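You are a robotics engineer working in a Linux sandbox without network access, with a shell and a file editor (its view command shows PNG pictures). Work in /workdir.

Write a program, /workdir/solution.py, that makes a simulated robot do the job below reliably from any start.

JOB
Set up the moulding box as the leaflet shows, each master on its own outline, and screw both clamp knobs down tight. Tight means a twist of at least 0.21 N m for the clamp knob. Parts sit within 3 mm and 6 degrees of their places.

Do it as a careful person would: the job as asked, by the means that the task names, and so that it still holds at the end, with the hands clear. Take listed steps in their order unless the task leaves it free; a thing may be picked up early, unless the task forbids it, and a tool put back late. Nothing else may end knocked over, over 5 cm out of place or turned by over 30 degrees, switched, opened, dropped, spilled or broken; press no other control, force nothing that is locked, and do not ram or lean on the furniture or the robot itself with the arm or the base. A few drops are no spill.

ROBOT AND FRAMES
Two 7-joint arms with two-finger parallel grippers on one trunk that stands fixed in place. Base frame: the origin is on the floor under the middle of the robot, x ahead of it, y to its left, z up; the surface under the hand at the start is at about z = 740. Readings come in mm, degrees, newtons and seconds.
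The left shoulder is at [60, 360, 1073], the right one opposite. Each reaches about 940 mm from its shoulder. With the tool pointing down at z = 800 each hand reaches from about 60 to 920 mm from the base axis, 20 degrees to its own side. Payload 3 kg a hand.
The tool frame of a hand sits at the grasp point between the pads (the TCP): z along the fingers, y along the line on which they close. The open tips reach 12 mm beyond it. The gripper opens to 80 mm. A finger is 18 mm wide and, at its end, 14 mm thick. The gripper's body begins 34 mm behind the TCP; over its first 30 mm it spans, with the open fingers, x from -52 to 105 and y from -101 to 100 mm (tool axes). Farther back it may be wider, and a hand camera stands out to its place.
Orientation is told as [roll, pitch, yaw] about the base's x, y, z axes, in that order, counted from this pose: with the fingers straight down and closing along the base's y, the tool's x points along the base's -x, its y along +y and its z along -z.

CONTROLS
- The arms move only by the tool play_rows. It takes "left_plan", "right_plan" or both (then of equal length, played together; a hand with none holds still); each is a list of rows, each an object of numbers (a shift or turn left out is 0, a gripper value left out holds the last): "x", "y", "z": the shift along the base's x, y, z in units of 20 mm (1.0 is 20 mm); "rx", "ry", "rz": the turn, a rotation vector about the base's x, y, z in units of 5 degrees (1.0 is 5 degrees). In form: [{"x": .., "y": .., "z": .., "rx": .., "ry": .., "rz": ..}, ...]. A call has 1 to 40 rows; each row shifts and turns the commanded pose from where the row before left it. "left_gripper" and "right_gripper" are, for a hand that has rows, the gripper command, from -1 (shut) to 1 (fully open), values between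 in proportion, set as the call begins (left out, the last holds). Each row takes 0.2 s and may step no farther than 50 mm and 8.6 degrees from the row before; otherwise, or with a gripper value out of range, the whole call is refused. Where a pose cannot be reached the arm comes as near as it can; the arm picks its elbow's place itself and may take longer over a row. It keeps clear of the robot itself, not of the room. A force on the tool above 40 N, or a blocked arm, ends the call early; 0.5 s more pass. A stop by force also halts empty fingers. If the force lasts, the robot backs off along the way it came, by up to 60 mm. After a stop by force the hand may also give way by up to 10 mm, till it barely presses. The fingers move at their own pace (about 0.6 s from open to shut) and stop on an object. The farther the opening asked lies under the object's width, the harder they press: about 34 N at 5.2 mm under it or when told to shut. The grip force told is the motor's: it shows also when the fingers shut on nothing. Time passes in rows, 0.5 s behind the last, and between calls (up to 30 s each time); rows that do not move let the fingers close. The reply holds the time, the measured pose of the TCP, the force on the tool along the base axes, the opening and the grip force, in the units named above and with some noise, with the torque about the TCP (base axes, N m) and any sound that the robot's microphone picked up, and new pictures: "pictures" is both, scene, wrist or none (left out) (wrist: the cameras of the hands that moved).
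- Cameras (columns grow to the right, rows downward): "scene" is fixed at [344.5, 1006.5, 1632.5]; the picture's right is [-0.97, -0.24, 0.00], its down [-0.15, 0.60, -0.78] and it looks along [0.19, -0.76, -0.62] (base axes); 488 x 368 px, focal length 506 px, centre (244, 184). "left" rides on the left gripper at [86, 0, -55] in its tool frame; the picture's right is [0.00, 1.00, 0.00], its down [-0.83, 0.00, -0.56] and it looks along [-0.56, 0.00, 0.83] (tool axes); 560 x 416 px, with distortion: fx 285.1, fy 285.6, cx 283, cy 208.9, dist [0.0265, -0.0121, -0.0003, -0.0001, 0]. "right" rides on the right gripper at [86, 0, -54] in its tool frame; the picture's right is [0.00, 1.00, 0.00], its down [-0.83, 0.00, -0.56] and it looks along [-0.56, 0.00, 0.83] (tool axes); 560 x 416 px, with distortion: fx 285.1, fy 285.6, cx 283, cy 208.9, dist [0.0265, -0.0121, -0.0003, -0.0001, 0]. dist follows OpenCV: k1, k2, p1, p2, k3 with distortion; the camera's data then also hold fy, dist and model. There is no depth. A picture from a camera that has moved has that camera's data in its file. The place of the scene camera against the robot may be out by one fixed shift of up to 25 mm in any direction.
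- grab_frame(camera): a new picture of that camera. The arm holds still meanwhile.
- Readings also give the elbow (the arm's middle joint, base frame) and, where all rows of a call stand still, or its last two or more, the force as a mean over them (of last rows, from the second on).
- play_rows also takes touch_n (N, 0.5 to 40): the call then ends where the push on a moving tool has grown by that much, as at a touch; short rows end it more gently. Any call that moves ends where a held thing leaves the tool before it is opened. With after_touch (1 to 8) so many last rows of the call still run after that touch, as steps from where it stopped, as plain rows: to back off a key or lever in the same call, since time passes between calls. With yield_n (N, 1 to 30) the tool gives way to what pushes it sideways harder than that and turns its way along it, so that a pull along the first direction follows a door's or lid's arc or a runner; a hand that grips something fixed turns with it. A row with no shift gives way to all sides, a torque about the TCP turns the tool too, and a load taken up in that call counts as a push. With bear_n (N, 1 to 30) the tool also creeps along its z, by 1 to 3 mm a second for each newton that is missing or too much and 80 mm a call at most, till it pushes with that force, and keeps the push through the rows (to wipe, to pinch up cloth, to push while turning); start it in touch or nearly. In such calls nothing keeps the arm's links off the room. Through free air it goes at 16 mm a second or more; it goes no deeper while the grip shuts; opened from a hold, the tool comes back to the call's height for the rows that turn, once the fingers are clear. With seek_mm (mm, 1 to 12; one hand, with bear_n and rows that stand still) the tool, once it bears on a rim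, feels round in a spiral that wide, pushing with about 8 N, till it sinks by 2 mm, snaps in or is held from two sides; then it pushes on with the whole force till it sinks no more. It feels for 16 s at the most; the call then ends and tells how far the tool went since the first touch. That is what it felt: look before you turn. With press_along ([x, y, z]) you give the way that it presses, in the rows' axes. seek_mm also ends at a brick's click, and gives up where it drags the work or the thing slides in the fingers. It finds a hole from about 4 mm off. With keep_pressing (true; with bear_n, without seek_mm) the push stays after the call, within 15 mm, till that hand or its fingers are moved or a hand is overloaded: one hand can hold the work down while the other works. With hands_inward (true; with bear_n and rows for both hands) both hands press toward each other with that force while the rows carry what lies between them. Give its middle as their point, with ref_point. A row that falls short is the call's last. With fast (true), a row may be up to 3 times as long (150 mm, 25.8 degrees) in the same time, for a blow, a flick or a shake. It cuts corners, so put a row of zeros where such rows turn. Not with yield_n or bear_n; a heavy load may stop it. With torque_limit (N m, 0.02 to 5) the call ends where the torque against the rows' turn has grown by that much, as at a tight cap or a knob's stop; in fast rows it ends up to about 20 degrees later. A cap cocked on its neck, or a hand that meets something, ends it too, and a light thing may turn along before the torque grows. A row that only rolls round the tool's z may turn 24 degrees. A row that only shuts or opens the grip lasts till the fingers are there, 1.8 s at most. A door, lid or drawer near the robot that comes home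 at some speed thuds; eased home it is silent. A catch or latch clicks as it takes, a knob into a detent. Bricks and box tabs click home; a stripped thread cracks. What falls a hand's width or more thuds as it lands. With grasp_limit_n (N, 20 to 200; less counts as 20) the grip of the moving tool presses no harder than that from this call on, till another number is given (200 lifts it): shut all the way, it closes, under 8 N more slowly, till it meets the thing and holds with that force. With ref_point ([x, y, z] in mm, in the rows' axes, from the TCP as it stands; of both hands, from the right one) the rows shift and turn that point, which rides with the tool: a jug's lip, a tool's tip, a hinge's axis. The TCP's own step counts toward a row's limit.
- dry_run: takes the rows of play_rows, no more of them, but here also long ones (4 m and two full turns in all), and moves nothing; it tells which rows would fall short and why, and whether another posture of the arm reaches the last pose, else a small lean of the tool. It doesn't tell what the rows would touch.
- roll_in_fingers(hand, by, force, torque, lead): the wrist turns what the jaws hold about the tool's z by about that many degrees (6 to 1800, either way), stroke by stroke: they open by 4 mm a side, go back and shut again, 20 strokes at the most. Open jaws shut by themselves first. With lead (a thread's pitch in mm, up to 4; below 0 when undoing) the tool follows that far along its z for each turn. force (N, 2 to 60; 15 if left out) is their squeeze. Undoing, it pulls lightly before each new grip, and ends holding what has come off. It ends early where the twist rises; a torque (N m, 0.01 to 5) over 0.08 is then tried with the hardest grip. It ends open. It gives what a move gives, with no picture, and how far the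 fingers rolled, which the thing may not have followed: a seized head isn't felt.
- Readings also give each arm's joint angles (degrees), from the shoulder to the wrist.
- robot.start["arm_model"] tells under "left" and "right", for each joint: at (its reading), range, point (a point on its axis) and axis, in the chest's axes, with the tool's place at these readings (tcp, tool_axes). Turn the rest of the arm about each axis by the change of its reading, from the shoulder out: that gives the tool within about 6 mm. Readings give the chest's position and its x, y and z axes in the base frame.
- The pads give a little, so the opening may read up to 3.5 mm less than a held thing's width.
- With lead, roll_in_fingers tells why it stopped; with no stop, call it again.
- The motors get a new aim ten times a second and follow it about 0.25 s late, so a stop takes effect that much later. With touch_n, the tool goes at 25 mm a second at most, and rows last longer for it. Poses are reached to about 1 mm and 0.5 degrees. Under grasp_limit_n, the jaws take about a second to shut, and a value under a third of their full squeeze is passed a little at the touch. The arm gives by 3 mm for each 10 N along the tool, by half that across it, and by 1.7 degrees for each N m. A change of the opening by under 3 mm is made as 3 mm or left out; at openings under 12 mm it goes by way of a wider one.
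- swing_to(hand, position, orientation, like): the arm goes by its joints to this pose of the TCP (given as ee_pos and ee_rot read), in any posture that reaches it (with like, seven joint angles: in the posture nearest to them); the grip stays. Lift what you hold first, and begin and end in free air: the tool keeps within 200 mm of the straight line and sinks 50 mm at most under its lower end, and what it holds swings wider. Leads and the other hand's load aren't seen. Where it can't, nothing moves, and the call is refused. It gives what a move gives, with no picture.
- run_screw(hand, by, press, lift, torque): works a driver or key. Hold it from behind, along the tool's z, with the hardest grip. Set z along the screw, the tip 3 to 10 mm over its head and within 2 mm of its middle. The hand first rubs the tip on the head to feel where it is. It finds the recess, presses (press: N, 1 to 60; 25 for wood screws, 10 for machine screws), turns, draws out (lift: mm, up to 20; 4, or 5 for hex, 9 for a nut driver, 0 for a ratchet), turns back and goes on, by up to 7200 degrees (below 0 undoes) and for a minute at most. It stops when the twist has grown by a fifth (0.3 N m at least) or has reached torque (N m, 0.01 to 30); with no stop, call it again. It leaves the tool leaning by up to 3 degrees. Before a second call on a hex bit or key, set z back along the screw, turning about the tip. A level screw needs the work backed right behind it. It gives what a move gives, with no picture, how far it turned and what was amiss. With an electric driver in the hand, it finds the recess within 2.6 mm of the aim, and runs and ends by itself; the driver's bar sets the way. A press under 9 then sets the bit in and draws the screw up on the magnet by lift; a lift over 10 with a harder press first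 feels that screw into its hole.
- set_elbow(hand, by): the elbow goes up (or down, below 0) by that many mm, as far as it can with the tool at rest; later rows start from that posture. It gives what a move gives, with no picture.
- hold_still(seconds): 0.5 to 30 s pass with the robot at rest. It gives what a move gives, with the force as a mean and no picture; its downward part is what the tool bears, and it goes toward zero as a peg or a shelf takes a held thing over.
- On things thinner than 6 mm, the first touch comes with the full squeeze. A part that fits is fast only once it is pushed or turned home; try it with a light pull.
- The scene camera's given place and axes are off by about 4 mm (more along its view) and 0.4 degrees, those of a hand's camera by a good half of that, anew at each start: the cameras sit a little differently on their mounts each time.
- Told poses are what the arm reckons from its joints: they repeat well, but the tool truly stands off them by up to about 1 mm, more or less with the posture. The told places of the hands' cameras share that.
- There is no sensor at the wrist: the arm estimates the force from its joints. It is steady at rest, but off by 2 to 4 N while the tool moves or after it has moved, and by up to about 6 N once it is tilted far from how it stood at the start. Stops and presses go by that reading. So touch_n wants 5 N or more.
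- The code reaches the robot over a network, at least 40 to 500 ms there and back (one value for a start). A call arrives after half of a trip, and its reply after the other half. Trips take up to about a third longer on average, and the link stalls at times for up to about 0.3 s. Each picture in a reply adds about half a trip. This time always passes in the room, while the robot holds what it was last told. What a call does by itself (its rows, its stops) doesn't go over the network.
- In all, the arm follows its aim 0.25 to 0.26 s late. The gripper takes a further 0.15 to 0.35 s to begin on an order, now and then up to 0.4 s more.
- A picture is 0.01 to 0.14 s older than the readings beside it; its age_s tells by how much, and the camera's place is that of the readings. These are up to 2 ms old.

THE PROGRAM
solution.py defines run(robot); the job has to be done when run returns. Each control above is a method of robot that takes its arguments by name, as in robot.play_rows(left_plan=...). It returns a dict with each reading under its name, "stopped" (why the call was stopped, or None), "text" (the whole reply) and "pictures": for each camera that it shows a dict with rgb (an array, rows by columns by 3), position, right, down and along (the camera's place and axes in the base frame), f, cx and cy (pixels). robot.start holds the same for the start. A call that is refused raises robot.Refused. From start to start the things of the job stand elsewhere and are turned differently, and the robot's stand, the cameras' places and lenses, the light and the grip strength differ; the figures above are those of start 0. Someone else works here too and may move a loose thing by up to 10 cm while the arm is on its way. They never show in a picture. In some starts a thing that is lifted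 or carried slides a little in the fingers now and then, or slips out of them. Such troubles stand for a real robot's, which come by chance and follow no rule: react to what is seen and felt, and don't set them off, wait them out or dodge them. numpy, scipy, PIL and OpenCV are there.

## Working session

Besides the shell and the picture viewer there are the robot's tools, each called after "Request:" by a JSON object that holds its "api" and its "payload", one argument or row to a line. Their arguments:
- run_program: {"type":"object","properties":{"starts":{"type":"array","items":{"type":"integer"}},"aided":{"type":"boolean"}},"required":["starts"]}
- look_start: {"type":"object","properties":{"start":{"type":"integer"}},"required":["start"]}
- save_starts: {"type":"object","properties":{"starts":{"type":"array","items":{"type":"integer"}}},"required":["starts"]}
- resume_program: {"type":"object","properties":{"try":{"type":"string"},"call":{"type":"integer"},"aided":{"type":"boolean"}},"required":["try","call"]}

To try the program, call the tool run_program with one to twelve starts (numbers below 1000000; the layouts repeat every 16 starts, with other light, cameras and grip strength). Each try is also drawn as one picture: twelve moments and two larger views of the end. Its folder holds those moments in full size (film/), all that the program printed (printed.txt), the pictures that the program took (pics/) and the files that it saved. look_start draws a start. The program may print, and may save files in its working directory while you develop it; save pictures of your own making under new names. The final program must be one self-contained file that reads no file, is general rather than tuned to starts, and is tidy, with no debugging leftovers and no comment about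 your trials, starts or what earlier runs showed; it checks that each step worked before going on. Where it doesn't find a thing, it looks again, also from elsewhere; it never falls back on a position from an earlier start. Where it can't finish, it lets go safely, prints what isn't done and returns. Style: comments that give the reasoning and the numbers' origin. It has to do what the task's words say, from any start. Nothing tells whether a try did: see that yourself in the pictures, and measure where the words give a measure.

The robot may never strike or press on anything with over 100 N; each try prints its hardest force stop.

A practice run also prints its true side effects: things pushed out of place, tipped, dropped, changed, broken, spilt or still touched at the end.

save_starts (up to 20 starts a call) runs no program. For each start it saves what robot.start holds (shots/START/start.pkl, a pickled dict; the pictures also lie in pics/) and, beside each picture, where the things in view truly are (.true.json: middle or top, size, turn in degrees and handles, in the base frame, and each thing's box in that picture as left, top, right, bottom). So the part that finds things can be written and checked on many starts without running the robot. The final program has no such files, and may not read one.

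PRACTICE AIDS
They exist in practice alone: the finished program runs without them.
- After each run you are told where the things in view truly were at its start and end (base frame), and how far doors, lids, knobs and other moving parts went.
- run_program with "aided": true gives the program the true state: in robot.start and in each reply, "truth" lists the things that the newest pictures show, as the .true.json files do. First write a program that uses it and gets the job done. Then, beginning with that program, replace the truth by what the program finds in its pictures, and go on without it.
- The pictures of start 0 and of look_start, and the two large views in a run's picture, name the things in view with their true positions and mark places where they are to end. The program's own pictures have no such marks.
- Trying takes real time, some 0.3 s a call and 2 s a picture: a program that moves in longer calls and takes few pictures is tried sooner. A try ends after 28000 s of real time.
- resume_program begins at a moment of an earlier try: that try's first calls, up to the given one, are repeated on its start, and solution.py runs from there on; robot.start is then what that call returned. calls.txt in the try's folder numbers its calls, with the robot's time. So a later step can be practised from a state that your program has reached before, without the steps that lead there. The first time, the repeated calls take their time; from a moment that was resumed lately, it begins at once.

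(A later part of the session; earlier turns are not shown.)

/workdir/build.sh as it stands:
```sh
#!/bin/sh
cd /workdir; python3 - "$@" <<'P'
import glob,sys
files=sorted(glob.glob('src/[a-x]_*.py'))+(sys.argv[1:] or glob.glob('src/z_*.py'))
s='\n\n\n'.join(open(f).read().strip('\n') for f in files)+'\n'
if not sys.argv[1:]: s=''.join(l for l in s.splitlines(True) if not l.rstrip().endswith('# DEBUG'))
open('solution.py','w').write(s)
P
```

```bash
cd /workdir; python3 - <<'E'
import cv2,numpy as np
p='runs/025_start349/pics/'
ims=[cv2.imread(p+n) for n in ['034_left.png','036_left.png','042_left.png','050_left.png','053_left.png','063_left.png']]
cv2.imwrite('/tmp/a.png',np.vstack([np.hstack(ims[:3]),np.hstack(ims[3:])]))
E
cat runs/025_start349/pics/053_left.json; cat src/c_vision.py
```

```text
{"position": [549.9, 114.6, 867.7], "right": [0.8798, 0.4754, 0.0016], "down": [0.3908, -0.7251, 0.567], "along": [0.2707, -0.4982, -0.8237], "f": 285.1, "cx": 283.0, "cy": 208.9, "fy": 285.6, "dist": [0.0265, -0.0121, -0.0003, -0.0001, 0], "model": "radial", "age_s": 0.037}# ---------------------------------------------------------------- seeing

# sharp: the share of the outline in view at which the picture has an edge.
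# score: the same, counted only as far as the colours are right too.
# shown: how many pixels of the outline are in view.
Fit = namedtuple("Fit", "pose sharp score shown")
# How far a fit may shift a pose along x, y and z and turn it about them.
ON_A_FLAT = (20, 20, 0.01, 0.01, 0.01, 20)
ANY_WAY = (8, 8, 8, 12, 12, 12)


def finger_solids(opening):
    """The two fingers in the tool frame, a little larger than they are."""
    side = traced("0,-7.5 10,-24 10,-34 27,-34 27,-24 15,-7 15,12.5 0,12.5")
    return [np.array([np.c_[np.full(len(side), x), sign * (side[:, 0] + opening / 2),
                            side[:, 1]] for x in (-10.5, 10.5)]) for sign in (-1, 1)]


def sample(image, pixels):
    pixels = pixels.astype(np.float32)
    return cv2.remap(image, pixels[..., 0], pixels[..., 1], cv2.INTER_LINEAR)


def fill_solids(mask, projected, scale=1, corner=0):
    """Draw the silhouettes of solids, given as rings of pixels, into a mask."""
    for rings in projected:
        rings = np.clip((rings - corner) * scale * 16, -1e6, 1e6).round().astype(np.int32)
        for ring in rings:
            cv2.fillPoly(mask, [ring], 1, shift=4)
        beside = np.roll(rings, -1, 1)
        sides = np.stack([rings[:-1], beside[:-1], beside[1:], rings[1:]], 2)
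        for side in sides.reshape(-1, 4, 2):
            cv2.fillConvexPoly(mask, side, 1, shift=4)
    return mask


def colour_maps(image, table):
    """For each colour of the kit: how much each pixel is like it, from 0 to 1.

    Logarithms of colour ratios do not change with the shade, and taking them
    against the table's wood removes the cast of the light and of the camera.
    """
    log = np.log(cv2.GaussianBlur(image, (0, 0), 0.6) + 4)
    red, yellow, light = log[..., 0] - log[..., 1], log[..., 1] - log[..., 2], log.mean(2)
    wood = table & (red > 0.02) & (yellow > 0.08)
    if wood.mean() > 0.005:
        red, yellow, light = (v - np.median(v[wood]) for v in (red, yellow, light))
    else:  # no table in view: take the wood as it mostly looks
        red, yellow, light = red - 0.17, yellow - 0.33, light - 4.85
    # Wood, greys and ochre all lie on the line red = 0.45 * yellow.
    scarlet = ramp(red - 0.45 * yellow, 0.1, 0.45)
    blue = ramp(-red - yellow, 0.8, 1.1)
    ochre = ramp(yellow, 0.06, 0.28) * (1 - scarlet)
    pale = ramp(-yellow, 0.06, 0.3) * (1 - scarlet)
    grey = pale * (1 - blue)
    # Black plastic that mirrors a lamp is nearly as light as the wood.
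    dark = 0.55 * ramp(-light, -0.2, 0.05) + 0.45 * ramp(-light, 0.45, 0.85)
    return {"red": scarlet, "blue": blue, "ochre": ochre,
            "paper": ramp(pale, 0.05, 0.55),  # in a warm light it is only half as pale
            "white": grey * ramp(light, -0.65, 0.1),
            "black": np.maximum(grey * dark, (1 - blue) * (1 - scarlet) * ramp(-light, 0.85, 1.3)),
            "slate": np.maximum(pale, np.maximum(ochre, scarlet)),
            "paint": ramp(light, -0.6, 0.7),
            "wood": ramp(red + yellow, -0.42, -0.28) * ramp(light, -1.0, -0.6)}


class View:
    """One picture of a hand's camera, freed of distortion. things: what is known to be there."""

    def __init__(self, picture, camera, tool, opening, things):
        self.camera, self.tool = camera, tool
        self.focal = np.array([picture["f"], picture.get("fy", picture["f"])])
        self.centre = np.array([picture["cx"], picture["cy"]])
        matrix = np.diag([*self.focal, 1.0])
        matrix[:2, 2] = self.centre
        self.size = picture["rgb"].shape[:2]
        maps = cv2.initUndistortRectifyMap(
            matrix, np.array(picture.get("dist", np.zeros(5)), float), None, matrix,
            self.size[::-1], cv2.CV_32FC1)
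        self.image = np.clip(cv2.remap(picture["rgb"].astype(np.float32), *maps,
                                       cv2.INTER_CUBIC, borderMode=cv2.BORDER_REPLICATE), 0, 255)
        border = np.ones(self.size, np.uint8)
        border[2:-2, 2:-2] = 0
        self.blind = cv2.remap(border, *maps, cv2.INTER_NEAREST, borderValue=1)
        self.blind |= self.mask([moved(tool, rings) for rings in finger_solids(opening)], 3)
        # The table's top reaches at least this far, and is bare where nothing is known to stand.
        rows, columns = np.indices(self.size)
        rays = np.dstack([(np.dstack([columns, rows]) - self.centre) / self.focal,
                          np.ones(self.size)]) @ camera[:3, :3].T
        x, y, _ = (camera[:3, 3] + rays * (camera[2, 3] - TABLE)
                   / np.maximum(-rays[..., 2:], 1e-3)).transpose(2, 0, 1)
        table = (x > 400) & (x < 950) & (y > -450) & (y < 600) & (self.clear_of(things) > 0)
        self.colours = colour_maps(self.image, table)

    def seen_from(self, camera):
        """The same picture, with its camera taken to be elsewhere."""
        view = copy.copy(self)
        view.camera = camera
        return view

    def pixels(self, points, camera=None):
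        seen = moved(invert(self.camera if camera is None else camera), points)
        return seen[..., :2] / np.maximum(seen[..., 2:], 5) * self.focal + self.centre

    def mask(self, solids, margin=0):
        mask = fill_solids(np.zeros(self.size, np.uint8), map(self.pixels, solids))
        return cv2.dilate(mask, np.ones((2 * margin + 1,) * 2, np.uint8))

    def clear_of(self, things, above=0.0):
        """1 where the picture shows neither the fingers nor what these things have above a height.

        The camera looks down, so only what is higher than a thing can hide it.
        """
        solids = [np.maximum(rings, (-np.inf, -np.inf, above)) for thing in things
                  for rings in thing.solids if rings[..., 2].max() > above]
        return (1 - (self.blind | self.mask(solids, 2))).astype(np.float32)


def contour(view, shape, pose):
    """The shape's edge points that lie on its silhouette, and their outward normals."""
    points, steps = shape.edges
    at = view.pixels(moved(pose, points))
    along = view.pixels(moved(pose, points + steps)) - at
    size = np.linalg.norm(along, axis=1) + 1e-9
    normal = along[:, ::-1] * (1, -1) / size[:, None]
    within = (at > 2).all(1) & (at < np.array(view.size[::-1]) - 3).all(1)
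    if not within.any():
        return points[:0], normal[:0], size[:0]
    # Drawn four times finer, the silhouette tells an outer edge from one just inside it.
    corner = at[within].min(0) - 2
    width, height = ((at[within].max(0) + 2 - corner) * 4).astype(int) + 1
    mask = fill_solids(np.zeros((height, width), np.uint8),
                       [view.pixels(moved(pose, rings)) for rings in shape.solids], 4, corner)
    probes = (at[within] - corner + 0.4 * np.array([normal[within], -normal[within]])) * 4
    ahead, behind = mask[probes[..., 1].round().astype(int), probes[..., 0].round().astype(int)]
    sign = np.zeros(len(points))
    sign[within] = behind.astype(float) - ahead
    return points[sign != 0], (normal * sign[:, None])[sign != 0], size[sign != 0]


def mark_contour(view, points, steps, pose):
    """The same for outlines that are drawn on a shape."""
    along = view.pixels(moved(pose, points + steps)) - view.pixels(moved(pose, points))
    size = np.linalg.norm(along, axis=1) + 1e-9
    return points, along[:, ::-1] * (-1, 1) / size[:, None], size


def hidden(view, points, things):
    """Which points lie behind one of these things, each taken as boxes 1 mm larger."""
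    covered = np.zeros(len(points), bool)
    for thing in things:
        inward = invert(thing.pose)
        eye = moved(inward, view.camera[:3, 3])
        rays = moved(inward, points) - eye + 1e-9
        before = 1 - 3 / np.linalg.norm(rays, axis=1)  # what a point just touches hides nothing
        for box in thing.shape.boxes:
            crossings = (box + (-1, 1) - eye[:, None]) / rays[..., None]
            enter, leave = crossings.min(2).max(1), crossings.max(2).min(1)
            covered |= (enter < leave) & (leave > 0) & (enter < before)
    return covered


# For each point of a contour: the match in the picture, the pixels that the point stands
# for, how much of an edge is there, how far the colours agree, and the colour within.
Matches = namedtuple("Matches", "points normals targets sizes steps contrasts insides")


def match_edges(view, thing, among, reach):
    """Look across each visible edge of the model for the edge in the picture.

    The sharpest step within reach pixels wins, counted the more as the
    shape's own colour lies inside of it and another colour outside.
    """
    shape, pose = thing.shape, thing.pose
    groups = [(*contour(view, shape, pose), shape.colour)]
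    groups += [(*mark_contour(view, points, steps, pose), colour)
               for points, steps, colour in shape.marks]
    offsets = np.arange(-reach - 2, reach + 2.01, 0.5)
    clear = (1 - view.blind).astype(np.float32)
    found = [Matches(np.zeros((0, 3)), np.zeros((0, 2)), *np.zeros((5, 0)))]
    for points, normals, sizes, colour in groups:
        if len(points) == 0:
            continue
        at = view.pixels(moved(pose, points))
        lines = at[:, None] + offsets[:, None] * normals[:, None]
        free, rgb = sample(clear, lines), sample(view.image, lines)
        step = np.linalg.norm(rgb[:, 6:-2] - rgb[:, 2:-6], axis=2)
        if colour:
            like = sample(view.colours[colour], lines)
            inside, contrast = like[:, :-8], np.clip(like[:, :-8] - like[:, 8:], 0, 1)
        else:
            inside, contrast = np.ones(step.shape), np.full(step.shape, 0.15)
        merit = step * (0.08 + contrast) * free[:, :-8] * free[:, 8:]
        merit *= np.exp(-0.5 * (offsets[4:-4] / reach) ** 2)
        rows, best = np.arange(len(at)), np.clip(merit.argmax(1), 1, step.shape[1] - 2)
        # The colour only picks the edge. Its place is the peak of the plain step.
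        best += np.argmax([step[rows, best + i] for i in (-1, 0, 1)], 0) - 1
        best = np.clip(best, 1, step.shape[1] - 2)
        before, peak, after = (step[rows, best + i] for i in (-1, 0, 1))
        fraction = (before - after) / (2 * np.minimum(before - 2 * peak + after, -1e-3))
        offset = offsets[4:-4][best] + 0.5 * np.clip(fraction, -1, 1)
        middle = len(offsets) // 2
        keep = free[:, middle - 4:middle + 5].min(1) > 0.99
        keep[keep] = ~hidden(view, moved(pose, points[keep]), among)
        found.append(Matches(*(values[keep] for values in (
            points, normals, (at * normals).sum(1) + offset, sizes, ramp(peak, 4, 20),
            ramp(contrast[rows, best], -0.15, 0.35), inside[rows, best]))))
    return Matches(*map(np.concatenate, zip(*found)))


def match_model(view, model, pose, among, reach):
    """The same for several things that are fixed to each other, in their common frame."""
    things = [part.carried(pose) for part in model]
    found = []
    for part, thing in zip(model, things):
        others = [other for other in things if other is not thing] + among
        matches = match_edges(view, thing, others, reach)
        found.append(matches._replace(points=moved(part.pose, matches.points)))
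    return Matches(*map(np.concatenate, zip(*found)))


def misses(view, matches, pose, camera=None):
    """How many pixels each model edge lies off its match."""
    pixels = view.pixels(moved(pose, matches.points), camera)
    return (pixels * matches.normals).sum(1) - matches.targets


def align(views, model, among, arrange, spreads, reaches):
    """Robust least squares on the edges, for unknowns with the given prior spreads.

    arrange(unknowns, view) gives the model's pose and the camera's.
    """
    spreads = np.array(spreads, float)
    unknowns = np.zeros(len(spreads))
    for reach in reaches:
        matched = []
        for view in views:
            pose, camera = arrange(unknowns, view)
            matched.append((view, match_model(view.seen_from(camera), model, pose, among, reach)))

        def errors(values):
            return np.concatenate([misses(view, matches, *arrange(values, view))
                                   for view, matches in matched])

        # Edge errors are about half a pixel, and alike over some 12 pixels of contour.
        trust = np.concatenate([m.sizes * m.steps * m.contrasts for _, m in matched]) / 12 / 0.25
        first = errors(unknowns)
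        slopes = np.array([errors(unknowns + 0.01 * one) - first
                           for one in np.eye(len(spreads))]).T / 0.01
        step = np.zeros(len(spreads))
        for scale in (1.0, 0.6, 0.4, 0.3):
            weight = trust / (1 + ((first + slopes @ step) / (scale * reach)) ** 2) ** 2
            step = -np.linalg.solve(
                slopes.T @ (slopes * weight[:, None]) + np.diag(spreads ** -2),
                slopes.T @ (weight * first) + unknowns / spreads ** 2)
        unknowns = unknowns + step
    return unknowns


def judge(views, model, pose, among):
    """How well the pictures bear out a model's pose."""
    sharp = agreed = inside = 0.0
    shown = 20.0  # a scrap of contour proves little
    for view in views:
        matches = match_model(view, model, pose, among, 3)
        hits = matches.sizes * matches.steps * ramp(np.abs(misses(view, matches, pose)), 2.2, 0.8)
        sharp += hits.sum()
        agreed += hits @ matches.contrasts
        inside += matches.sizes @ matches.insides
        shown += matches.sizes.sum()
    agreed *= ramp(inside / shown, 0.15, 0.55)
    return Fit(pose, sharp / shown, agreed / shown, shown)


def fit(views, thing, among, spreads=ON_A_FLAT, axes=np.eye(4), reaches=(6, 4, 3, 2, 2), riders=()):
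    """Refine a thing's pose. The spreads say how far it may shift and turn in the given axes.

    among: what may hide it. riders: what is fixed to it, in its own frame.
    """
    model = [Thing(thing.shape, np.eye(4)), *riders]
    pivot = axes.copy()
    pivot[:3, 3] = thing.middle
    rest = invert(pivot) @ thing.pose
    unknowns = align(views, model, among,
                     lambda six, view: (pivot @ nudge(six) @ rest, view.camera), spreads, reaches)
    return judge(views, model, pivot @ nudge(unknowns) @ rest, among)


def best_of(fits, by="score"):
    return max(fits, key=lambda found: getattr(found, by), default=Fit(None, 0.0, 0.0, 0.0))


def fit_upright(views, thing, among):
    """The fit on the table. A wall's long edges fit anywhere along it, so it is slid about."""
    found = fit(views, thing, among)
    if thing.shape in WALLS and found.sharp > 0.5:
        slid = best_of((judge(views, [Thing(thing.shape, np.eye(4))], found.pose @ shift(x), among)
                        for x in range(-45, 46, 3)), "sharp")
        return fit(views, Thing(thing.shape, slid.pose), among)
    return found


def right_side_up(views, thing):
    """From 1 down to 0.3, as the faces in view lack the underside's mark or have it wrongly."""
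    shape, pose = thing.shape, thing.pose
    agreed, weight = 0.02, 0.02
    for view in views if shape.underside else ():
        facing = unit(view.camera[:3, 3] - thing.middle) @ pose[:3, 2]
        spots = [view.pixels(moved(pose, points * (1, 1, 0) + (0, 0, shape.bounds[2, 1])
                                   if facing > 0 else points)) for points in shape.underside]
        within, around = (np.log(np.median(sample(view.image, at[None])[0], 0) + 8) for at in spots)
        marked = ramp(np.abs(within - around)[:2].max(), 0.15, 0.35)
        shown = sample(view.clear_of([]), np.vstack(spots)[None]).min()
        shown *= ramp(abs(facing), 0.25, 0.6)
        agreed += shown * (1 - marked if facing > 0 else marked)
        weight += shown
    return 0.3 + 0.7 * agreed / weight


def grid_within(outline, cell):
    """The x and y of a grid over a convex outline, and 1 where it is within."""
    corner = outline.min(0)
    x, y = np.meshgrid(*map(np.arange, corner, outline.max(0), (cell, cell)))
    within = cv2.fillConvexPoly(np.zeros(x.shape, np.float32),
                                ((outline - corner) / cell).round().astype(np.int32), 1)
    return x, y, within


def find_table(views):
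    """The outline of the table as far as the arms get: the rectangle that is mostly wood."""
    x, y, _ = grid_within(rectangle(300, 1020, -700, 720), 6)
    total, weight = np.zeros((2, *x.shape), np.float32)
    for view in views:
        at = view.pixels(np.dstack([x, y, np.full(x.shape, TABLE)]))
        shown = sample(view.clear_of([]), at)
        total += shown * sample(view.colours["wood"], at)
        weight += shown
    wood = cv2.erode((total > 0.6 * np.maximum(weight, 0.5)).astype(np.uint8), np.ones((2, 2)))
    if wood.mean() < 0.15:
        raise Trouble("the table is not to be seen")
    patches = cv2.connectedComponents(wood, connectivity=4)[1]  # a gap parts it from the next table
    wood = patches == np.bincount(patches[wood > 0]).argmax()
    xs, ys = (values[counts > 0.3 * counts.max()]
              for values, counts in ((x[0], wood.sum(0)), (y[:, 0], wood.sum(1))))
    return rectangle(xs.min(), xs.max(), ys.min(), ys.max())


def footprint_peaks(views, clears, shape, region, cell, count, possible=lambda pose: True):
    """Rough poses for a shape that stands upright on the table, at so many possible places.

    Only over its footprint has a thing its colour both when the picture is
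    laid on the plane of its foot and when it is laid on that of its top. That
    map is correlated with the footprint, turned step by step.
    """
    solids = shape.solids
    bottom, top = TABLE + solids[0][..., 2].min(), TABLE + solids[0][..., 2].max()
    x, y, within = grid_within(region, cell)
    total, weight = np.zeros((2, *x.shape), np.float32)
    for view, clear in zip(views, clears):
        levels = [view.pixels(np.dstack([x, y, np.full(x.shape, z)]))
                  for z in np.linspace(0.9 * bottom + 0.1 * top, top - 1, 3)]
        shown = np.min([sample(clear, at) for at in levels], 0)
        total += shown * np.min([sample(view.colours[shape.colour], at) for at in levels], 0)
        weight += shown
    evidence = within * total / np.maximum(weight, 0.5)
    half = int((shape.radius + 10) / cell) + 1
    steps = int(shape.symmetry / min(10, 280 / shape.radius))  # the ends move by 5 mm a step
    yaws = np.linspace(0, shape.symmetry, steps, endpoint=False)
    rim = cv2.getStructuringElement(cv2.MORPH_ELLIPSE, (2 * int(6 / cell) + 1,) * 2)
    scores = []
    for yaw in yaws:
        flat = [moved(turn(z=yaw), rings)[..., :2] / cell for rings in solids]
        foot = fill_solids(np.zeros((2 * half + 1,) * 2, np.uint8), flat, corner=-half)
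        around = cv2.dilate(foot, rim) - foot
        kernel = (foot / foot.sum() - around / around.sum()).astype(np.float32)
        scores.append(cv2.filter2D(evidence, -1, kernel, borderType=cv2.BORDER_CONSTANT))
    scores = np.array(scores)
    best = scores.max(0)
    places = np.argwhere((best == maximum_filter(best, 2 * int(12 / cell) + 1)) & (best > 0.06))
    found, near = [], int(4 / cell) + 1
    for i, j in places[np.argsort(-best[tuple(places.T)])]:
        i, j = max(i - near, 0), max(j - near, 0)
        patch = scores[:, i:i + 2 * near + 1, j:j + 2 * near + 1]
        by_yaw = patch.max((1, 2))
        peaks = np.flatnonzero((by_yaw == maximum_filter(by_yaw, 3, mode="wrap"))
                               & (by_yaw > 0.7 * by_yaw.max()))
        poses = []
        for k in peaks[np.argsort(-by_yaw[peaks])[:4]]:
            at = tuple(np.add((i, j), np.unravel_index(patch[k].argmax(), patch[k].shape)))
            poses.append(shift(x[at], y[at], TABLE) @ turn(z=yaws[k]))
        if any(map(possible, poses)):
            found.append(filter(possible, poses))
        if len(found) == count:
            break
    return list(itertools.chain(*found))


def best_views(views, thing, among, count=3):
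    """The few views that show a thing largest and most from above."""
    def worth(view):
        points = thing.corners
        ray = view.camera[:3, 3] - thing.middle
        shown = sample(view.clear_of([]), view.pixels(points)[None])[0]
        shown *= ~hidden(view, points, among)
        return shown.mean() ** 2 * ray[2] ** 2 / length(ray) ** 3

    worths = np.array(list(map(worth, views)))
    return [views[i] for i in np.argsort(-worths)[:count] if worths[i] >= 0.4 * worths.max()]


def colour_spots(views, clears, shape, region, count):
    """Points, best first, that have the shape's colour from whichever side they are seen."""
    cell = 4.0
    x, y, within = grid_within(region, cell)
    heights = TABLE + np.arange(5, 90, 8.0)
    grid = np.array([np.dstack([x, y, np.full(x.shape, z)]) for z in heights])
    total, weight = np.zeros((2, *grid.shape[:3]), np.float32)
    for view, clear in zip(views, clears):
        at = view.pixels(grid).reshape(-1, grid.shape[2], 2)
        shown = sample(clear, at).reshape(total.shape)
        total += shown * sample(view.colours[shape.colour], at).reshape(total.shape)
        weight += shown
    # What one view alone shows counts less, and things rather lie low than high.
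    evidence = (total / (weight + 0.5)) ** 3 * np.linspace(1, 0.6, len(heights))[:, None, None]
    blur = min(shape.radius / 2, 25) / cell
    evidence = gaussian_filter(evidence * within, (0.7, blur, blur), mode="nearest")
    best = evidence.max(0)
    places = np.argwhere((best == maximum_filter(best, int(shape.radius * 2 / cell)))
                         & (best > 0.01))
    return [grid[evidence[:, i, j].argmax(), i, j]
            for i, j in places[np.argsort(-best[tuple(places.T)])[:count]]]


def any_pose(views, clears, shape, spot, among):
    """The pose of a part that lies at this spot in whichever way.

    A random search finds poses whose silhouettes cover much of the part's
    colour and little else. The edges then decide between those and their
    half turns, which have much the same silhouettes.
    """
    rng = np.random.default_rng(0)
    hull = shape.corners - shape.middle
    gains = [cv2.resize((2 * view.colours[shape.colour] - 0.9) * clear, None, fx=0.5, fy=0.5,
                        interpolation=cv2.INTER_AREA)
             * length(view.camera[:3, 3] - spot) ** 2 for view, clear in zip(views, clears)]

    def rate(middles, turns):
        points = hull @ turns.as_matrix().transpose(0, 2, 1)
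        middles[:, 2] = np.maximum(middles[:, 2], TABLE - points[..., 2].min(1))
        scores = np.zeros(len(middles))
        for view, gain in zip(views, gains):
            at = np.clip(view.pixels(points + middles[:, None]) / 2 - 0.25, -999, 999)
            for i, outline in enumerate((at * 16).astype(np.int32)):
                mask = cv2.fillConvexPoly(np.zeros(gain.shape, np.uint8),
                                          cv2.convexHull(outline), 1, shift=4)
                scores[i] += cv2.mean(gain, mask)[0] * cv2.countNonZero(mask)
        return scores

    turns = Rotation.from_quat(rng.normal(size=(800, 4)))
    middles = spot + rng.normal(0, shape.radius / 8, (800, 3))
    climbed = []
    for first in np.argsort(-rate(middles, turns))[:12]:
        middle, rotation = middles[first], turns[first]
        for scale in np.geomspace(1, 0.06, 14):
            steps = scale * rng.normal(size=(20, 6)) * (rng.random((20, 6)) < 0.5)
            steps[0] = 0
            tried = middle + steps[:, :3] * (5 + shape.radius / 8)
            spun = rotation * Rotation.from_rotvec(steps[:, 3:] * 15 / np.sqrt((hull ** 2).max(0)))
            scores = rate(tried, spun)
            middle, rotation = tried[scores.argmax()], spun[scores.argmax()]
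        climbed.append((scores.max(), shift(*middle) @ spin(rotation.as_rotvec(degrees=True))))
    starts = []
    for _, pose in sorted(climbed, key=lambda entry: -entry[0]):
        for half_turn in (np.eye(4), turn(x=180), turn(y=180), turn(z=180)):
            start = pose @ half_turn @ shift(*-shape.middle)
            if not any(np.less(apart(start @ twin, other), (8, 12)).all()
                       for other in starts for twin in shape.twins):
                starts.append(start)
    fits = [fit(views, Thing(shape, start), among, ANY_WAY, reaches=(8, 5, 3))
            for start in starts[:20]]
    best = max(fits, key=lambda found: found.score * right_side_up(views, Thing(shape, found.pose)))
    return fit(views, Thing(shape, best.pose), among, ANY_WAY)


def find_leaflet(views, board):
    """The pose of the leaflet: paper above its lower edge, and wood before and beside it.

    Without the wood beside it, the grey wall behind the table would pass for it.
    It stands behind the board, which is as pale as paper and is left out.
    """
    across = np.linspace(-200, 200, 9)
    on_sheet = moved(turn(x=63), [(x, up, 0) for x in across for up in (6, 25, 90)])
    before = [(x, y, 0) for x in across for y in (-7, -18)]
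    beside = [(side * x, y, 0) for side in (-1, 1) for x in (222, 240, 260) for y in (0, 15, 30)]
    x, y = np.meshgrid(np.arange(700, 1100, 5.0), np.arange(-400, 500, 10.0))
    clears = [view.clear_of([board]) for view in views]
    guesses = []
    for yaw in range(-120, -59, 3):  # it faces the robot
        feet = np.c_[x.ravel(), y.ravel(), np.full(x.size, TABLE)]
        feet = feet[moved(turn(z=-yaw), feet - board.middle)[:, 1] > 60]
        score = np.zeros(len(feet))
        for points, sign in ((on_sheet, 1), (before, -1), (beside, -1)):
            total, weight = np.zeros((2, len(feet), len(points)), np.float32)
            for view, clear in zip(views, clears):
                at = view.pixels(feet[:, None] + moved(turn(z=yaw), points))
                shown = sample(clear, at)
                total += shown * sample(view.colours["paper"], at)
                weight += shown
            score += sign * ((total + 0.05) / (weight + 0.1)).mean(1)
        guesses.append((score.max(), shift(*feet[score.argmax()]) @ turn(z=yaw)))
    fits = [(score, fit(views, Thing(LEAFLET, pose), [board], reaches=(10, 6, 4, 3)))
            for score, pose in sorted(guesses, key=lambda guess: -guess[0])[:4]]
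    score, found = max(fits, key=lambda entry: entry[0] * entry[1].score)
    print("  leaflet", found.pose[:2, 3].round(), round(heading(found.pose)), "%.2f" % score, np.round(found[1:3], 2))  # DEBUG
    if score * found.score < 0.05:  # the true place gives 0.2 and more
        raise Trouble("the leaflet is not to be seen")
    return found.pose
```

View /tmp/a.png

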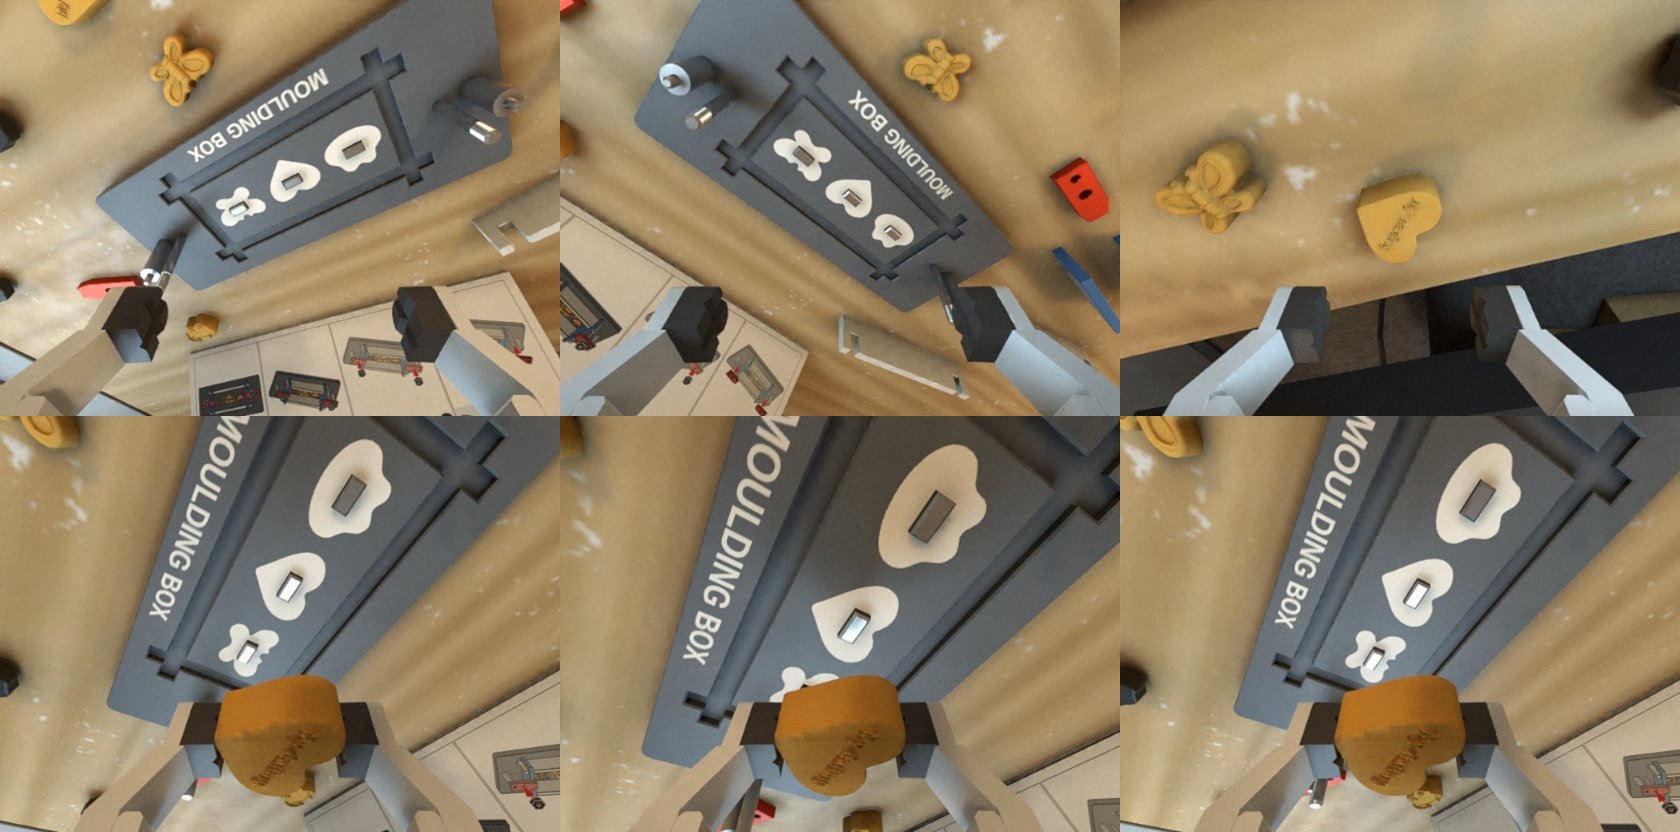

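```bash
cd /workdir; cat dev/tail.py; cat src/b_kit.py; ./build.sh dev/tail.py; cat dev/v.py
```

```text
def run(robot):
    import pickle, time, traceback
    np.set_printoptions(suppress=True, linewidth=200, legacy="1.25")
    log = []
    import sys as _sys
    _out = _sys.stdout; _sys.stdout = open("log.txt", "w", buffering=1)
    plain = Arm.view
    def view(self, things):
        v = plain(self, things)
        picture = self.link.readings["pictures"][self.hand]
        import sys
        entry = dict(picture); entry["rgb"] = cv2.imencode(".png", picture["rgb"])[1]
        log.append(dict(pic=entry, hand=self.hand, camera=v.camera, tool=v.tool, opening=self.opening, fix=self.fix, by=sys._getframe(1).f_code.co_name,
                        load=self.load and (self.load.shape.name, self.load.pose.copy()), board=job.board, leaflet=job.leaflet, t=self.link.readings["t"],
                        placed=[(t.shape.name, t.pose) for t in job.seats if t.filled], loose=[(t.shape.name, t.pose) for t in job.loose], truth=self.link.readings.get("truth")))
        print("      [pic %d #%d t=%.0f]" % (len(log) - 1, count[0], self.link.readings["t"]))
        return v
    Arm.view = view
    calls = open("replies.txt", "w")
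    plain_call = Link.call
    count = [0]
    def call(self, control, **arguments):
        count[0] += 1
        brief = {k: (len(v) if k.endswith("_plan") else v) for k, v in arguments.items()}
        calls.write(f"#{count[0]} {control} {brief}\n"); calls.flush()
        reply = plain_call(self, control, **arguments)
        if control != "grab_frame":
            h = arguments.get("hand") or ("left" if "left_plan" in arguments else "right")
            o = "right" if h == "left" else "left"
            calls.write("    " + " | ".join(l for l in reply["text"].splitlines() if not l.startswith((o + "_", "chest", "truth")) and "elbow" not in l)[:900] + "\n"); calls.flush()
        return reply
    Link.call = call
    job = Job(robot)
    t0 = time.time()
    try:
        job.do()
    finally:
        pickle.dump(log, open("log.pkl", "wb"))
        print("real %.0f cpu %.0f" % (time.time() - t0, time.process_time()))
        _sys.stdout.close(); _sys.stdout = _out
        print("undone", len(job.undone()), "troubles", open("log.txt").read().count("Trouble"))
# ---------------------------------------------------------------- the kit
# All sizes were measured in rectified close-up pictures of the kit. Each
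# shape stands upright in its own frame, with the origin under its middle.


def traced(text):
    return np.array([pair.split(",") for pair in text.split()], float)


# The outlines painted on the board, each about its key. A master is 0.2 mm
# smaller all round than its outline.
OUTLINES = {
    "frog": traced("""
        22.2,0.1 21.2,3.0 15.2,8.5 12.3,14.4 10.4,16.5 8.5,17.3 6.0,17.6 3.2,16.5 0.3,14.7
        -2.2,14.6 -6.4,16.8 -9.1,17.0 -11.3,16.3 -12.8,14.9 -13.6,13.3 -14.7,8.6 -16.2,6.7
        -19.8,3.8 -21.0,2.5 -22.2,-0.3 -22.3,-3.7 -20.6,-7.7 -18.6,-10.0 -16.1,-12.0
        -13.0,-13.5 -8.3,-14.9 -3.0,-15.5 0.3,-15.5 6.3,-14.9 12.4,-13.2 17.6,-10.6
        19.9,-8.5 21.7,-5.7 22.4,-2.8"""),
    "heart": traced("""
        17.3,14.4 12.7,15.3 8.5,15.0 5.0,13.7 1.5,11.0 -0.3,10.6 -5.3,13.6 -7.8,14.2
        -11.2,14.5 -14.8,13.8 -16.9,12.9 -19.3,11.2 -20.7,9.9 -22.4,6.3 -22.8,3.5
        -21.8,-0.7 -19.0,-4.9 -13.2,-10.6 -1.4,-20.2 0.1,-20.8 1.9,-20.2 14.0,-9.8
        17.5,-6.0 20.1,-2.2 22.0,3.5 21.7,8.8 20.0,11.9"""),
    "butterfly": traced("""
        -20.5,11.3 -21.6,8.9 -21.8,6.9 -20.4,2.9 -18.0,-0.1 -12.0,-3.0 -11.8,-4.3
        -15.4,-6.9 -16.7,-9.4 -16.8,-12.4 -15.5,-14.7 -13.0,-16.4 -10.5,-16.9 -7.9,-16.2
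        -5.7,-15.0 -3.1,-12.6 -0.9,-11.7 2.2,-11.9 6.9,-14.4 10.1,-15.3 12.6,-14.9
        14.4,-13.9 16.2,-11.5 16.4,-9.0 15.4,-6.9 12.0,-5.0 12.0,-3.8 16.8,-2.2 19.0,-0.4
        21.6,3.1 22.7,6.8 22.2,9.0 21.0,11.0 19.3,12.4 16.8,13.3 13.8,13.2 8.1,11.5
        4.4,12.8 1.8,9.8 0.1,9.1 -1.9,9.5 -4.1,12.9 -8.0,11.8 -12.2,13.5 -14.8,14.1
        -17.8,13.5"""),
}
KEY_X = {"frog": -54.0, "heart": 0.0, "butterfly": 54.0}
BOARD_TOP, GROOVE_FLOOR = 19.0, 14.0
LONG_GROOVE_Y, END_GROOVE_X, GROOVE_HALF = 39.0, 88.5, 5.8
WALL_HEIGHT = 44.0
STUD_X, STUD_TOP = 118.0, 84.0
HEEL_X, HEEL_TOP = 140.0, 58.0  # the post under a strap's heel, level with the walls
STRAP_HOLE_X, STRAP_HEIGHT = 2.0, 10.0  # its hole for the stud; its nose points to -x
KNOB_TIGHT = HEEL_TOP + STRAP_HEIGHT  # the height of a knob that is screwed down,
KNOB_LOOSE = KNOB_TIGHT + 7.5  # and of one that rests on the start of the thread


class Shape:
    """The model of one kind of thing.

    symmetry: the turn about z after which it is the same again.
    marks: (rings, the colour within or None) for outlines on its top.
    underside: points within and around a mark that only its underside has.
    """

    def __init__(self, name, colour, solids, symmetry=360, marks=(), underside=(), spacing=0.8):
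        self.name, self.colour, self.solids = name, colour, solids
        self.symmetry, self.underside = symmetry, underside
        self.twins = [turn(z=yaw) for yaw in range(0, 360, symmetry)]
        self.corners = np.vstack([rings.reshape(-1, 3) for rings in solids])
        self.bounds = np.stack([self.corners.min(0), self.corners.max(0)], 1)
        self.middle = self.bounds.mean(1)
        self.radius = np.linalg.norm(self.corners - self.middle, axis=1).max()
        self.edges = edge_points(solids, spacing)
        self.skin = np.vstack([skin_points(rings) for rings in solids])
        self.boxes = np.array([np.c_[rings.min((0, 1)), rings.max((0, 1))] for rings in solids])
        self.marks = [(*along_lines(np.vstack(rings), np.vstack(
            [np.roll(ring, -1, 0) for ring in rings]), spacing), within) for rings, within in marks]


def master(name, shoulder, top, bevel, relief):
    """A master, with a relief on top and the dark 17 x 9 pocket for its key underneath."""
    body = loft(inset(OUTLINES[name], 0.2), (0, 0), (shoulder, 0), (top, bevel))
    pocket = [(x, y, 0) for x in (-6, -3, 0, 3, 6) for y in (-2.5, 0, 2.5)]
    rim = [(x, y, 0) for x in (-8, -4, 0, 4, 8) for y in (-7, 7)]
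    return Shape(name + " master", "ochre", [body, prism(circle(6), top, relief)],
                 underside=(np.array(pocket), np.array(rim)))


def wall(name, colour, half, notch_x, notch_up):
    """A wall 10 thick with two half-lap notches, 11.6 wide, eased at the mouth."""
    profile = [(-half, 0), (half, 0), (half, WALL_HEIGHT)]
    for x in (notch_x, -notch_x):
        profile += [(x + 7.3, WALL_HEIGHT), (x + 5.8, WALL_HEIGHT - 2), (x + 5.8, 21.5),
                    (x - 5.8, 21.5), (x - 5.8, WALL_HEIGHT - 2), (x - 7.3, WALL_HEIGHT)]
    profile = np.array(profile + [(-half, WALL_HEIGHT)], float)
    stand = turn(x=90) if notch_up else shift(z=WALL_HEIGHT) @ turn(x=-90)
    solid = loft(profile, (-5, 0.7), (-4.3, 0), (4.3, 0), (5, 0.7), pose=stand)
    return Shape(name, colour, [solid], 180)


def knob():
    """A black grip with six lobes on a brass hub."""
    grip = loft(circle(15, lobes=1, corners=48), (5, 0.7), (5.7, 0), (16, 0), (17, 1))
    hub, rim = prism(circle(6.5), 0, 5)[0], prism(circle(12), 0, 5)[1]
    return Shape("clamp knob", "black", [grip, prism(circle(9), 0, 5)], 60, underside=(hub, rim))


def board():
    """The plate with its rounded corners, its white outlines and the rims of its grooves."""
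    def mirrored(quarter):
        return np.vstack([quarter, quarter[::-1] * (-1, 1), -quarter, quarter[::-1] * (1, -1)])

    def on_top(outline):
        return prism(outline, 0, BOARD_TOP)[1]

    plate = mirrored(circle(6, corners=16)[:5] + (154, 64))
    x0, x1 = END_GROOVE_X - GROOVE_HALF, END_GROOVE_X + GROOVE_HALF
    y0, y1 = LONG_GROOVE_Y - GROOVE_HALF, LONG_GROOVE_Y + GROOVE_HALF
    rims = [rectangle(-x0, x0, -y0, y0), mirrored(np.array(
        [(x1, y0), (106, y0), (106, y1), (x1, y1), (x1, 56), (x0, 56), (x0, y1)]))]
    paint = [OUTLINES[name] + (x, 0) for name, x in KEY_X.items()]
    return Shape("board", "slate", [loft(plate, (0, 0), (BOARD_TOP - 1, 0), (BOARD_TOP, 1))],
                 marks=[(list(map(on_top, paint)), "paint"), (list(map(on_top, rims)), None)],
                 spacing=1.5)


FROG = master("frog", 15, 16.5, 1, 17.7)
HEART = master("heart", 16.8, 17.8, 0.8, 18.5)
BUTTERFLY = master("butterfly", 14, 16, 1.4, 18.5)
MASTERS = (FROG, HEART, BUTTERFLY)
LONG_WALL = wall("long wall", "white", 105, END_GROOVE_X, True)
END_WALL = wall("end wall", "blue", 55, LONG_GROOVE_Y, False)
WALLS = (LONG_WALL, END_WALL)
STRAP = Shape("clamp strap", "red", [loft(
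    traced("34,-13 34,13 -18,13 -34,8 -34,-8 -18,-13"),
    (0, 0.6), (0.6, 0), (STRAP_HEIGHT - 0.6, 0), (STRAP_HEIGHT, 0.6))])
KNOB = knob()
BOARD = board()
POSTS = Shape("posts", None, [
    prism(circle(radius, side * x), BOARD_TOP, top) for side in (-1, 1)
    for radius, x, top in ((4, STUD_X, STUD_TOP), (8, HEEL_X, HEEL_TOP),
                           (3, HEEL_X, HEEL_TOP + 9))], spacing=4)
# An A3 sheet that leans back by 27 degrees over a flat foot; the origin is on its lower edge.
LEAFLET = Shape("leaflet", "paper", [
    loft(rectangle(-210, 210, 0, 297), (-2, 0), (0, 0), pose=turn(x=63)),
    prism(rectangle(-210, 210, 2, 193), 0, 2)], spacing=3)


class Thing:
    """A shape at a pose."""

    def __init__(self, shape, pose):
        self.shape, self.pose = shape, pose

    @property
    def middle(self):
        return moved(self.pose, self.shape.middle)

    @property
    def corners(self):
        return moved(self.pose, self.shape.corners)

    @property
    def solids(self):
        return [moved(self.pose, rings) for rings in self.shape.solids]

    def carried(self, pose):
        """The same thing, given that its own pose is told in this frame."""
        return Thing(self.shape, pose @ self.pose)
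import sys,pickle,json,time; sys.path.insert(0,'/workdir'); sys.path.insert(0,'/workdir/dev')
from solution import *
from sheet import sheet
def told(p):
    u,_,v=np.linalg.svd(np.array([p['right'],p['down'],p['along']]).T); T=np.eye(4); T[:3,:3]=u@v; T[:3,3]=p['position']; return T
DOWN_=np.diag([-1.,1,-1,1])
def mkview(p,ee=None,w=80,fix=np.eye(4)):
    if ee is None: ee=p['ee']
    T=np.eye(4); T[:3,3]=ee[0]; T[:3,:3]=ee[1]
    return View(p,told(p)@fix,T,w,[])
def startviews(s):
    d=pickle.load(open(f'/workdir/shots/{s}/start.pkl','rb'))
    return [mkview(d['pictures'][h],(d[h+'_ee_pos'],(turn(*d[h+'_ee_rot'])@DOWN_)[:3,:3])) for h in('left','right')]
def truth(s):
    T={}
    for c in ['scene','left','right']:
        for t in json.load(open(f'/workdir/shots/{s}/pics/000_{c}.true.json'))['things']: T[(t['name'],tuple(t['centre']))]=t
    return list(T.values())
BY={s.name:s for s in (*MASTERS,LONG_WALL,END_WALL,STRAP,KNOB)}; BY['moulding board']=BOARD
def true_pose(t):
    s=BY[t['name']]; return shift(*t['centre'][:2],t['foot_top_z'][0])@turn(z=t['yaw'])@shift(*-s.middle[:2])
def draw(view,items,scale=1,crop=None,clear=None):
    im=cv2.resize(view.image.astype(np.uint8)[:,:,::-1],None,fx=scale,fy=scale,interpolation=cv2.INTER_CUBIC)
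    if clear is not None: im[cv2.resize(clear,None,fx=scale,fy=scale)<.5]//=2
    for shape,pose in items:
        pts=contour(view,shape,pose)[0]
        pts=np.vstack([pts]+[m[0] for m in shape.marks])
        for u in (view.pixels(moved(pose,pts))+.5)*scale:
            if 0<=u[0]<im.shape[1] and 0<=u[1]<im.shape[0]: im[int(u[1]),int(u[0])]=(0,255,0)
    if crop is not None:
        c=((view.pixels(crop[0])+.5)*scale).astype(int); w=int(crop[1]*scale); im=cv2.copyMakeBorder(im,w,w,w,w,0); c=np.clip(c,0,[im.shape[1]-2*w,im.shape[0]-2*w]); im=im[c[1]:c[1]+2*w,c[0]:c[0]+2*w]
    return im
def show(T): return '[%.1f %.1f %.1f] rpy [%.1f %.1f %.1f]'%(*T[:3,3],*Rotation.from_matrix(T[:3,:3]).as_euler('xyz',degrees=True))
import glob
def load(run):
    r,_,st=str(run).partition('_')
    d=glob.glob(f'/workdir/runs/{int(r):03d}_start{st or "*"}')[0]
    L=pickle.load(open(d+'/log.pkl','rb'))
    for e in L:
        e['pic']['rgb']=cv2.imdecode(e['pic']['rgb'],1)
    return L
def lview(e,fix=None):
    cam=e['camera'] if fix is None else e['camera']@invert(e['fix'])@fix
    return View(e['pic'],cam,e['tool'],e['opening'])
def ltruth(L):
    T={}
    for e in L:
        tr=e['truth']
        if tr is None: continue
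        for t in tr: T[(t['name'],tuple(t['centre']))]=t
    return list(T.values())
class FakeRobot:
    def __init__(s,n): s.start=pickle.load(open(f'/workdir/shots/{n}/start.pkl','rb'))
    class Refused(Exception): pass
def ljob(e,n):
    j=Job(FakeRobot(n)); j.board=e['board']; j.leaflet=e['leaflet']
    j.loose=[Thing(BY[a],p) for a,p in e['loose']]
    for a,p in e['placed']:
        st=min((st for st in j.seats if st.shape is BY[a]),key=lambda st:length(st.pose[:3,3]-p[:3,3])); st.filled=True; st.pose=p
    return j
def lthings(e,load_=True):
    th=[Thing(BY[a],p) for a,p in e['loose']]
    if e['board'] is not None: th+=[Thing(BOARD,e['board']),Thing(POSTS,e['board'])]+[Thing(BY[a],e['board']@p) for a,p in e['placed']]
    if load_ and e['load']: th+=[Thing(BY[e['load'][0]],e['tool']@e['load'][1])]
    return th
def lview(e,fix=None):
    cam=e['camera'] if fix is None else e['camera']@invert(e['fix'])@fix
    return View(e['pic'],cam,e['tool'],e['opening'],lthings(e)+([Thing(LEAFLET,e['leaflet'])] if e['leaflet'] is not None else []))
```

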